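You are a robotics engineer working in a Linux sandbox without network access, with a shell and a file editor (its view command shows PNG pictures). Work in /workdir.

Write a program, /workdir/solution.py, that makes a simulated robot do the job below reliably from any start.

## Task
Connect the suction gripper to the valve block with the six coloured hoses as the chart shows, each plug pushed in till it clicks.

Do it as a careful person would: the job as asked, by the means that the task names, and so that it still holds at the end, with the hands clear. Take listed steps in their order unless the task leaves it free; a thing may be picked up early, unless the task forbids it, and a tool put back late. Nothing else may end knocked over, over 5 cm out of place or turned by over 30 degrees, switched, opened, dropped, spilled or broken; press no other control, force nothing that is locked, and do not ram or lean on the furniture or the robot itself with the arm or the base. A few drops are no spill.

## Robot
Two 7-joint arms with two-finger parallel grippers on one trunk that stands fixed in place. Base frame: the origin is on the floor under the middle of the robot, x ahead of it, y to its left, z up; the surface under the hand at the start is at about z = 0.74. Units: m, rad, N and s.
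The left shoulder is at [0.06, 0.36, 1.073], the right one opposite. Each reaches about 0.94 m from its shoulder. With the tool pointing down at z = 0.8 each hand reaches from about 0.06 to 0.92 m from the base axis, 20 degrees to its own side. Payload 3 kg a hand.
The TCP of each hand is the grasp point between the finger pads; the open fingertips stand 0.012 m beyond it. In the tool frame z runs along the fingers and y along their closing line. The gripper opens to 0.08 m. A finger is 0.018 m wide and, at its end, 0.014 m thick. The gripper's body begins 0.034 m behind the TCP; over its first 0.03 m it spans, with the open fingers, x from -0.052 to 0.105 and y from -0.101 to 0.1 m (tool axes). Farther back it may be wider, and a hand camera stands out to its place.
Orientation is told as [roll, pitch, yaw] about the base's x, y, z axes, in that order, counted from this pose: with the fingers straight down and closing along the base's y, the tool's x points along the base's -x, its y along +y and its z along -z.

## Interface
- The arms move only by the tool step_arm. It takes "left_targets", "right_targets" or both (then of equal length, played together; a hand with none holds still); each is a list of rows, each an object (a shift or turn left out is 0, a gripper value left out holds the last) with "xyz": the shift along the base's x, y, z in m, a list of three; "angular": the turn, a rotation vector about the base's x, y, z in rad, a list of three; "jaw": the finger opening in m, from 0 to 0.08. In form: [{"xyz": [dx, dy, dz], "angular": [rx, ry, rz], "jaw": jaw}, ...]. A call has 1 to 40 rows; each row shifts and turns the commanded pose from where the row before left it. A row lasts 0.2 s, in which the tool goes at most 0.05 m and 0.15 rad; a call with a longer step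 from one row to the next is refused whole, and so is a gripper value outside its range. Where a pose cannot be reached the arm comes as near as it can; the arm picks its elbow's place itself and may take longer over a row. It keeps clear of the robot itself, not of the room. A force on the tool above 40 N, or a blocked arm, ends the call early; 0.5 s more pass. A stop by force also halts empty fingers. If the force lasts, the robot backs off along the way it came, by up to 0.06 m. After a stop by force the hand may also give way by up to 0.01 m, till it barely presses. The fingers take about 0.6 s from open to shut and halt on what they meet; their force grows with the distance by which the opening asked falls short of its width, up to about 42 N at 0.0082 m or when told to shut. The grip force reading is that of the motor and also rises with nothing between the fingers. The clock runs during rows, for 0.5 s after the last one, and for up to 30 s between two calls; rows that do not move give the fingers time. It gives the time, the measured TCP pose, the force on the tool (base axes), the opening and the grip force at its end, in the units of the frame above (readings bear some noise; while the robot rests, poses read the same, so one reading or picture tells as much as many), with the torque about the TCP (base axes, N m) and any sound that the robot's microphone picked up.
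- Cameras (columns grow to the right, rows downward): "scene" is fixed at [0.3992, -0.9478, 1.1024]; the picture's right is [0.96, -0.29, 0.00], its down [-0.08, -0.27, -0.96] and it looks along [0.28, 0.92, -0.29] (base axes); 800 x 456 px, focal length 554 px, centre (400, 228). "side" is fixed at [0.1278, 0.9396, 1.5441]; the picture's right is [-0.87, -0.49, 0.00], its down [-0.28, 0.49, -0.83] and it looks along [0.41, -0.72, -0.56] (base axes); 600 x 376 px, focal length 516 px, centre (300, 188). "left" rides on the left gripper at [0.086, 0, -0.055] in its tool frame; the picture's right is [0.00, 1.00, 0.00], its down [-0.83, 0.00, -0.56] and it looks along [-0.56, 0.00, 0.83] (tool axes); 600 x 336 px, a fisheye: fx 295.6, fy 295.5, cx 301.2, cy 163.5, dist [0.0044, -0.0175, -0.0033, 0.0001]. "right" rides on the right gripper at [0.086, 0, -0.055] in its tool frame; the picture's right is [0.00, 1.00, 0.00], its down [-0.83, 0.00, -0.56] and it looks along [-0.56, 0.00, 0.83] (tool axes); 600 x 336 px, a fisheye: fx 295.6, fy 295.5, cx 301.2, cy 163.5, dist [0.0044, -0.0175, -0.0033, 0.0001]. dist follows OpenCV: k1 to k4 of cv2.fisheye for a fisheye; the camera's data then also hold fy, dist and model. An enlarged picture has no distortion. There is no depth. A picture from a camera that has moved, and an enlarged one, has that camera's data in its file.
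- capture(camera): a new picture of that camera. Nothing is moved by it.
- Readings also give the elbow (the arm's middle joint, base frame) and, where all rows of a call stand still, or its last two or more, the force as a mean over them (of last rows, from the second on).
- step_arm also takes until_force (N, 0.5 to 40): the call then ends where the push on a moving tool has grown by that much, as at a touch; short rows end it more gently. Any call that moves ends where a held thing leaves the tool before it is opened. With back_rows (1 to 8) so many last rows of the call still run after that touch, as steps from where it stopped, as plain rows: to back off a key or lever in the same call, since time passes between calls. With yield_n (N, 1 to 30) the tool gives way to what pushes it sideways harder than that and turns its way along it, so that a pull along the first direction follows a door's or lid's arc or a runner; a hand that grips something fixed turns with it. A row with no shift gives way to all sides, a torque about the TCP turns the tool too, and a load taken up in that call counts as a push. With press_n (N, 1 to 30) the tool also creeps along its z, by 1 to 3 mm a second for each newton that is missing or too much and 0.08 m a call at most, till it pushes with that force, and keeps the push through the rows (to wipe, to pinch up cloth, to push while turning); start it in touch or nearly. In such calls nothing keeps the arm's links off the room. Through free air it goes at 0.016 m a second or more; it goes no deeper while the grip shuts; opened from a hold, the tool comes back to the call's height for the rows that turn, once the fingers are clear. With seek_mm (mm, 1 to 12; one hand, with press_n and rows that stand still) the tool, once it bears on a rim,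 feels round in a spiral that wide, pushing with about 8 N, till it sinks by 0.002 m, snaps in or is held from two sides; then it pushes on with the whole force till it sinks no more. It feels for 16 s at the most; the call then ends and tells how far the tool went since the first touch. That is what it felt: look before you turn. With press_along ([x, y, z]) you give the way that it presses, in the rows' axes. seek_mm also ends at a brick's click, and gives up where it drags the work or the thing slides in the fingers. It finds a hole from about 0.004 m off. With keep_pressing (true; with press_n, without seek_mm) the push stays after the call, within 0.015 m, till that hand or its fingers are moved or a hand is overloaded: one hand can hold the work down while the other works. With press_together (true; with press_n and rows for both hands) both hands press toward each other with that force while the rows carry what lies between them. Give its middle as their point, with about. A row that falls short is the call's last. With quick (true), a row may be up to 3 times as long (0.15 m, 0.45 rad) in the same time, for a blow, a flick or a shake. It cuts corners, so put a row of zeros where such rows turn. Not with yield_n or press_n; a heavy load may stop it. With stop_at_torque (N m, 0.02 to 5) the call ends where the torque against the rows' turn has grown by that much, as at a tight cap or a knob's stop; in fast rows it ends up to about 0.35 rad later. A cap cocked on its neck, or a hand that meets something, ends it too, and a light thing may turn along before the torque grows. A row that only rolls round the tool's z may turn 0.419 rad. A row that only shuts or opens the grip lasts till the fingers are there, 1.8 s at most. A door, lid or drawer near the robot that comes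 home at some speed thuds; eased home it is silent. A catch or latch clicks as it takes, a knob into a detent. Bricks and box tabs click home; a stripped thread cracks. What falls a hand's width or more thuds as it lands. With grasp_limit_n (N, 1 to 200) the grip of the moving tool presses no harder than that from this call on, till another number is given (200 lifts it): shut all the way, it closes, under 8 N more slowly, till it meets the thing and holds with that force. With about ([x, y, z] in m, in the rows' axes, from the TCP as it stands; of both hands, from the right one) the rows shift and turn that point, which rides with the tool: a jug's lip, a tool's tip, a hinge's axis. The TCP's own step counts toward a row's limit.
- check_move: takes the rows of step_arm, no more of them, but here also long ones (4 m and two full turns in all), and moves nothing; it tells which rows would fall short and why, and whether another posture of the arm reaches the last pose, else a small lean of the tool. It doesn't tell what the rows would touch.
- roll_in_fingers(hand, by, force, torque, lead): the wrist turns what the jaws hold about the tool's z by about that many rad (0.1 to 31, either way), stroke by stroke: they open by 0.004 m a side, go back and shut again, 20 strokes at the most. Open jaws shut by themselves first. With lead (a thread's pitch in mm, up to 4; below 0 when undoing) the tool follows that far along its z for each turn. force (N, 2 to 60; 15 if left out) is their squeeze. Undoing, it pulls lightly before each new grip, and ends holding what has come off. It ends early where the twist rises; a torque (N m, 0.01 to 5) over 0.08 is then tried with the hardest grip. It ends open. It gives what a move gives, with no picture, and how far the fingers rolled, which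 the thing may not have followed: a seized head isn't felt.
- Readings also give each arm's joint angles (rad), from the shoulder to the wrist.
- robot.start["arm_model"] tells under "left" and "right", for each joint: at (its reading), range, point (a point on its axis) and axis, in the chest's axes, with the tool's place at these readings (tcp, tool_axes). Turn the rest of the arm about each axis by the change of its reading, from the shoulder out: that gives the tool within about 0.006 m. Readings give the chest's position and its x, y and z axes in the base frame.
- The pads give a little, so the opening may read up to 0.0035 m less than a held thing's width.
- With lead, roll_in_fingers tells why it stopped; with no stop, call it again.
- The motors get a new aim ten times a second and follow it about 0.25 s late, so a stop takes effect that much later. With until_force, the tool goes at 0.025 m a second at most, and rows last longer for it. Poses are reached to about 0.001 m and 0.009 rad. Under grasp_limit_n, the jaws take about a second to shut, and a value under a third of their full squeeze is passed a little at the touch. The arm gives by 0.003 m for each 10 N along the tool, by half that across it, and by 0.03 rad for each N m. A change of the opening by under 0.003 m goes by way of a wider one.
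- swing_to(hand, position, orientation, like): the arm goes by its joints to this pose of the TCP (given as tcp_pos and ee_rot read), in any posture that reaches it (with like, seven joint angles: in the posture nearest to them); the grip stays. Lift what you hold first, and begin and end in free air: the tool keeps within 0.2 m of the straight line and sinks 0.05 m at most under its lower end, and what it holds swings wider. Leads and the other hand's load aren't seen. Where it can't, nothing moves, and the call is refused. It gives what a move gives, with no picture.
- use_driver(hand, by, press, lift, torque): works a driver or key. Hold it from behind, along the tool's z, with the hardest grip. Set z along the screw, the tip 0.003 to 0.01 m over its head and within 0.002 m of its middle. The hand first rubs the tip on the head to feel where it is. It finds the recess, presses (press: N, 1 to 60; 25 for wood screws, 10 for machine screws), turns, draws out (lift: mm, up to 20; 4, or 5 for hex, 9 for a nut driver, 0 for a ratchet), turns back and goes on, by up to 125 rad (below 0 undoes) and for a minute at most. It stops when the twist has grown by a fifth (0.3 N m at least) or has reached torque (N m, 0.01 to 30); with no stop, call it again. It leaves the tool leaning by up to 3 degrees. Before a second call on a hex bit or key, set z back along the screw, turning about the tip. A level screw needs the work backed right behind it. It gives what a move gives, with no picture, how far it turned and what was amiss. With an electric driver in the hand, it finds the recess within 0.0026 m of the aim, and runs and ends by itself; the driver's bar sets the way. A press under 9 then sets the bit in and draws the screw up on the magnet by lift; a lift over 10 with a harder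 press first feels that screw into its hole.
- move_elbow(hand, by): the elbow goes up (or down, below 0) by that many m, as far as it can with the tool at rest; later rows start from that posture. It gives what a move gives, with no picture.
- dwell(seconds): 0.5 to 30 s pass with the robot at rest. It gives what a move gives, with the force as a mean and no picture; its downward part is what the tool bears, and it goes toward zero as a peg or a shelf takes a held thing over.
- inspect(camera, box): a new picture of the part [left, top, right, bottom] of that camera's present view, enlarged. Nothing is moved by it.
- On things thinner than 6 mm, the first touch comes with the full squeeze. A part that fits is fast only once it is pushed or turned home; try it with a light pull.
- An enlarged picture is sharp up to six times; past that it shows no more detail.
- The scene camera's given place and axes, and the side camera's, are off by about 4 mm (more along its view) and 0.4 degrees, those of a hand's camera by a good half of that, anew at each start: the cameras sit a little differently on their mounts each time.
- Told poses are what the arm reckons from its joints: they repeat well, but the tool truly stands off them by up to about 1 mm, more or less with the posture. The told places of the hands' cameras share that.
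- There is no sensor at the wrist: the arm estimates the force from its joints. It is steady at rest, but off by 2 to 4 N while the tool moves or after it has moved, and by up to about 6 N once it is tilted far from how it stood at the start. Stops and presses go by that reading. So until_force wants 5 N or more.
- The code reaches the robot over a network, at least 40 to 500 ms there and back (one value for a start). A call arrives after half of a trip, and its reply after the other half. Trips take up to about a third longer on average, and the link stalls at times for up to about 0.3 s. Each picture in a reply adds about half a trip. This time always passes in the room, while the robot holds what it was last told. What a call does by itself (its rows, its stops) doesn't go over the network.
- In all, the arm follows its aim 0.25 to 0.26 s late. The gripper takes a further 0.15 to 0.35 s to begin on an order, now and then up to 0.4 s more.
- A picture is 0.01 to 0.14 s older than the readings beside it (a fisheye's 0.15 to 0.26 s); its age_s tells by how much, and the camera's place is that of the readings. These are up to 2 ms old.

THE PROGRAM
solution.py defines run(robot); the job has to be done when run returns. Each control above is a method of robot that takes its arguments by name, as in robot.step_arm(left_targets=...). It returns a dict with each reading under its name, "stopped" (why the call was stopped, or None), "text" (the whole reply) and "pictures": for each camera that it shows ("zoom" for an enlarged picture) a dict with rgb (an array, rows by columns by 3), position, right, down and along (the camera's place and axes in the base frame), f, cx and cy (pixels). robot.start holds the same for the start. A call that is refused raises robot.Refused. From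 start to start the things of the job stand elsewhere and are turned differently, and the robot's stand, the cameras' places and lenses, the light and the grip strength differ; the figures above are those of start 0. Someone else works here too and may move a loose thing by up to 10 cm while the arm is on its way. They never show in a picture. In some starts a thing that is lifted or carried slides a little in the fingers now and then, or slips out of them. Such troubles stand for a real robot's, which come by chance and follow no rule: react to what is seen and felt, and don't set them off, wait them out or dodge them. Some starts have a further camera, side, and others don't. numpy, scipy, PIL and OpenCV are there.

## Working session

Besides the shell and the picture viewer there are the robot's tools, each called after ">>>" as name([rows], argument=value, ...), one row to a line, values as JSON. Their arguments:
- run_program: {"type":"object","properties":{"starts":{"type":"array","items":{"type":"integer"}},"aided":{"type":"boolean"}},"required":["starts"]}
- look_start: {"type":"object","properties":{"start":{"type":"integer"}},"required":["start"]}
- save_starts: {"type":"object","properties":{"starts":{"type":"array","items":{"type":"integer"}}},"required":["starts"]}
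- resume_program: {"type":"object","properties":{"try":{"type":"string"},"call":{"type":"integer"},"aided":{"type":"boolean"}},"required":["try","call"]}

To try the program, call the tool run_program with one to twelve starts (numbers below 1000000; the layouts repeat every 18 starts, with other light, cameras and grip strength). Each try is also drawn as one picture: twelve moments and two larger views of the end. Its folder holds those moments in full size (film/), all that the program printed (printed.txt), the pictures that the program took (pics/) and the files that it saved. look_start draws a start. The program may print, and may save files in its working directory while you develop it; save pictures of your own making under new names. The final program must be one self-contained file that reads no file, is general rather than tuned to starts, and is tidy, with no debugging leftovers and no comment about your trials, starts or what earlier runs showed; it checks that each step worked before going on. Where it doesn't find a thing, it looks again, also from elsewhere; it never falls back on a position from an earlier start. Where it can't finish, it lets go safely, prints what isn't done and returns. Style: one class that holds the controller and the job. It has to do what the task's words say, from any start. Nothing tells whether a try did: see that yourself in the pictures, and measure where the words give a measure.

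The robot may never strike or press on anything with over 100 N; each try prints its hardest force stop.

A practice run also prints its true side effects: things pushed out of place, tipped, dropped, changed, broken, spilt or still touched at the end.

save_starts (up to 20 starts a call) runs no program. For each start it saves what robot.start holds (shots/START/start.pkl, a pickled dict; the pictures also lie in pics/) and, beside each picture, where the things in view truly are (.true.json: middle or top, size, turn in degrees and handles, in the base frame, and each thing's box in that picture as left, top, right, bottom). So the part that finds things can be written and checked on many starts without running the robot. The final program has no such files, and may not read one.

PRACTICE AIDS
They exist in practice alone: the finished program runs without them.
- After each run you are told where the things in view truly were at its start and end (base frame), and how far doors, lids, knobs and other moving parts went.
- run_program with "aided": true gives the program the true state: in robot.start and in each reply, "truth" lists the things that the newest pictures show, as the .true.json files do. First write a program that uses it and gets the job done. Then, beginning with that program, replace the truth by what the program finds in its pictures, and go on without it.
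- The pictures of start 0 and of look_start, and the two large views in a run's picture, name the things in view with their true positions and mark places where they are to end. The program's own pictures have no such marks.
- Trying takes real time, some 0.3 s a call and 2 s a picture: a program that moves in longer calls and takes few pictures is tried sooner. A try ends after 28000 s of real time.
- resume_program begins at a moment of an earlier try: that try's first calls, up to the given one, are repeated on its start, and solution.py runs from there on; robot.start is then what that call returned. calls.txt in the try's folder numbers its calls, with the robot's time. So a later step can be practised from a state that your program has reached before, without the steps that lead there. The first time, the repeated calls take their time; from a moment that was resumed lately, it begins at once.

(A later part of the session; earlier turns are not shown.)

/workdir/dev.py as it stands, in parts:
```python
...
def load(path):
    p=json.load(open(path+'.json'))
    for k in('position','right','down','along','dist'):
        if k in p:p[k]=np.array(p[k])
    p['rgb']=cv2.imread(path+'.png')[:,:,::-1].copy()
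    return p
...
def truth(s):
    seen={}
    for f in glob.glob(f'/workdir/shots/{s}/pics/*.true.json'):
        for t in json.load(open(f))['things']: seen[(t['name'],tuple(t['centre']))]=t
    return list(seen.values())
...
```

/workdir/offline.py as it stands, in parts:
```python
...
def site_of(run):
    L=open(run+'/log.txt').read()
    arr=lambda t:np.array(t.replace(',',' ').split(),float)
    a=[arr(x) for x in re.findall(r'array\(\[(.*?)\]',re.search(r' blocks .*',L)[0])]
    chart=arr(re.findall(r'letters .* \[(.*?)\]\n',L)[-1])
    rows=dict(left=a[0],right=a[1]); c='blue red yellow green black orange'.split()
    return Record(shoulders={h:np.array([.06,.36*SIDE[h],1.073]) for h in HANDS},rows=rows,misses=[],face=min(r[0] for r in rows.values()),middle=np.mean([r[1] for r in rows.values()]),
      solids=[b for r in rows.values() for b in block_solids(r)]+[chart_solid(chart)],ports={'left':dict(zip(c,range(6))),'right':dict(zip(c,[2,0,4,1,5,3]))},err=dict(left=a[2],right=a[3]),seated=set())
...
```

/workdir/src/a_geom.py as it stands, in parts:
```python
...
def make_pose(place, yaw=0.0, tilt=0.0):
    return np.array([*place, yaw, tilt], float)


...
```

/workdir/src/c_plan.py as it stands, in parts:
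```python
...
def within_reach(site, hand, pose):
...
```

View /workdir/v/a.png

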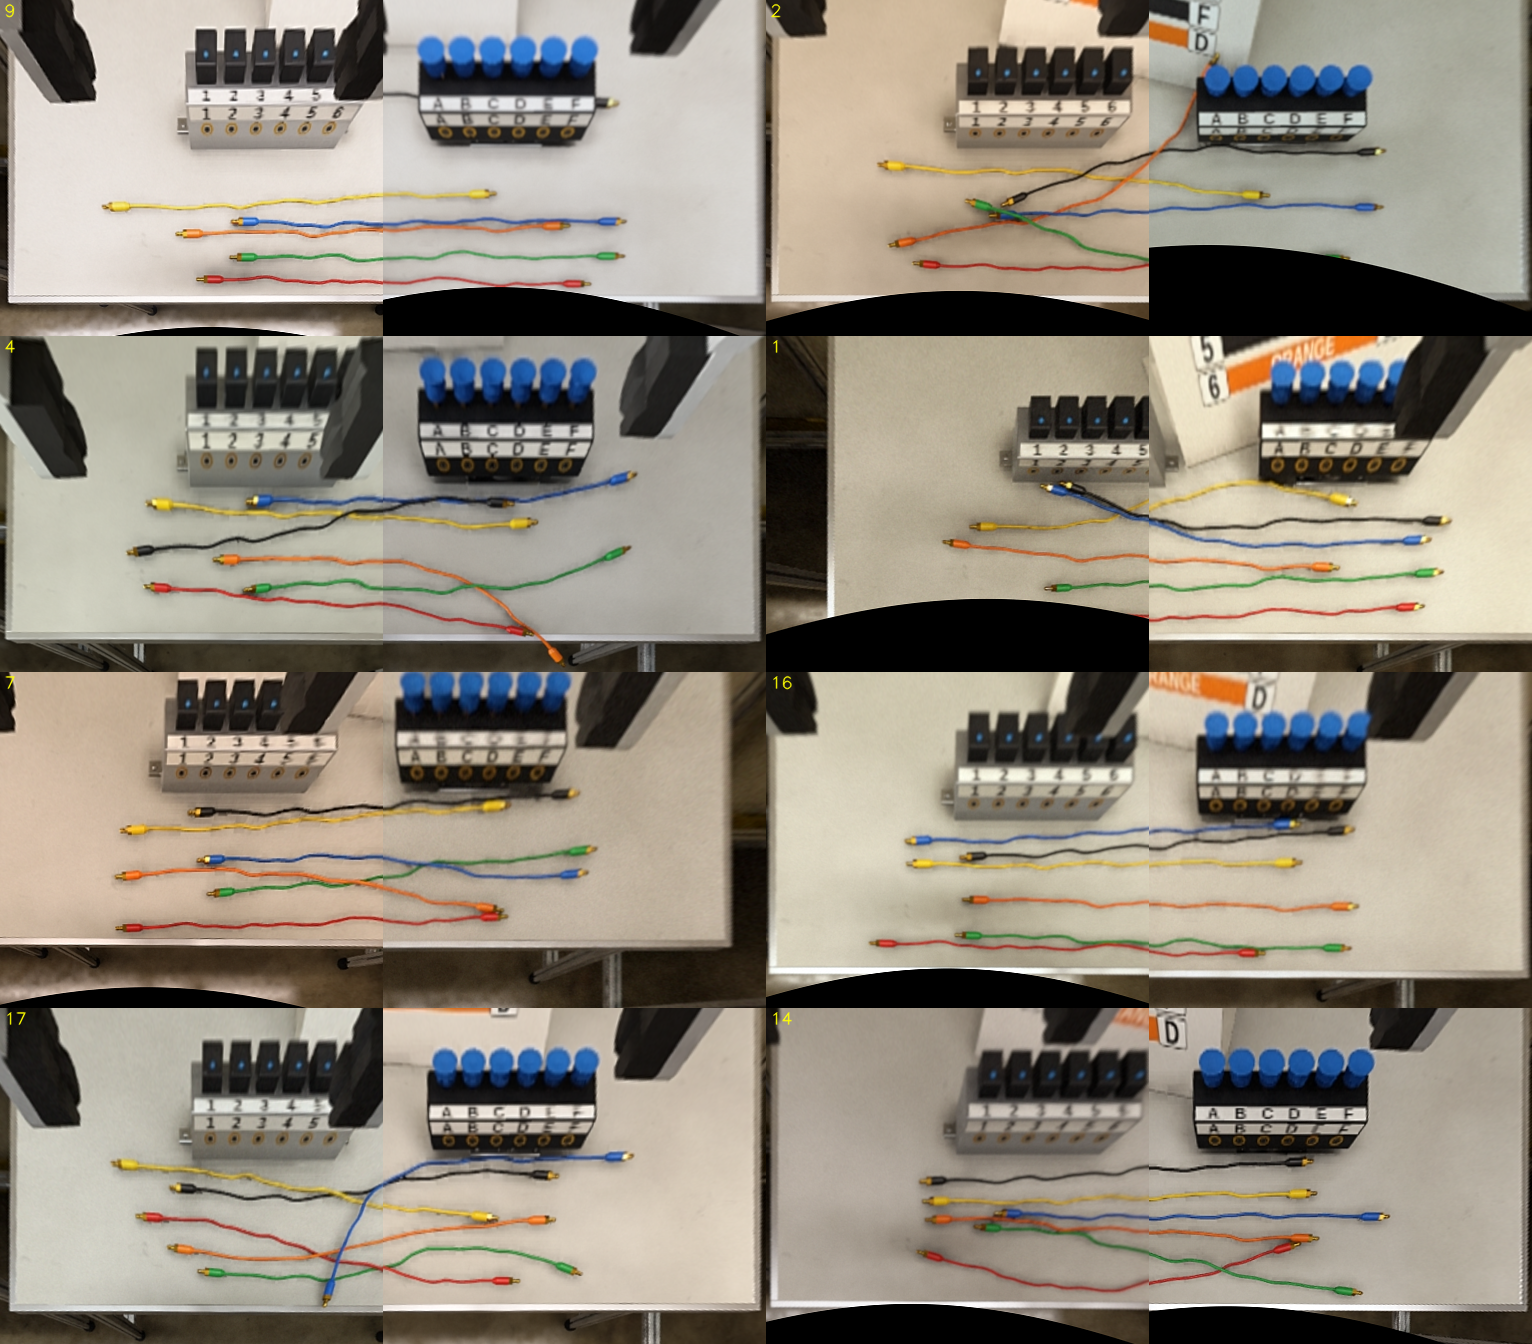

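```bash
cd /workdir && python - <<'E'
exec(open('offline.py').read())
for s in (9,27):
  for t in dev.truth(s):
    if 'black' in t['name'] or 'chart' in t['name'] or 'suction' in t['name']: print(s,t['name'],t['centre'],t.get('size'),t.get('turn'))
  st=pickle.load(open(f'shots/{s}/start.pkl','rb')); print(st['chest position'], st['arm_model']['right']['point'][0])
site=site_of('runs/008_start0')
for x in (.83,.84,.85,.86):
  print(x,[within_reach(site,'right',make_pose([x,-.43,.753],y,t)) for y in (-1.57,1.57) for t in (0,.2)])
E
grep -n "Start\|starts" /dev/null; cat runs/008_start5/printed.txt | tail -8 | cut -c1-300
```

```text
9 black hose [0.865, -0.112, 0.743] None None
9 black hose plug [0.881, 0.199, 0.747] [0.014, 0.014, 0.047] None
9 black hose plug [0.848, -0.423, 0.747] [0.014, 0.014, 0.047] None
[0.0001, 0.0, 1.073] [0.06, -0.36, 0.0]
27 black hose [0.865, -0.112, 0.743] None None
27 black hose plug [0.881, 0.199, 0.747] [0.014, 0.014, 0.047] None
27 black hose plug [0.848, -0.423, 0.747] [0.014, 0.014, 0.047] None
[-0.0001, -0.0, 1.0733] [0.06, -0.36, 0.0]
0.83 [np.True_, np.True_, np.True_, np.True_]
0.84 [np.True_, np.True_, np.True_, np.True_]
0.85 [np.False_, np.False_, np.False_, np.False_]
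0.86 [np.False_, np.False_, np.False_, np.False_]
Trying again: the plugs of the yellow hose could not be got at.
Trying again: the plugs of the black hose could not be got at.
Trying again: no loose hose was found that can be taken.
Trying again: no loose hose was found that can be taken.
Trying again: no loose hose was found that can be taken.
Not connected: yellow, black.
clock 733.9 wall 1642
```

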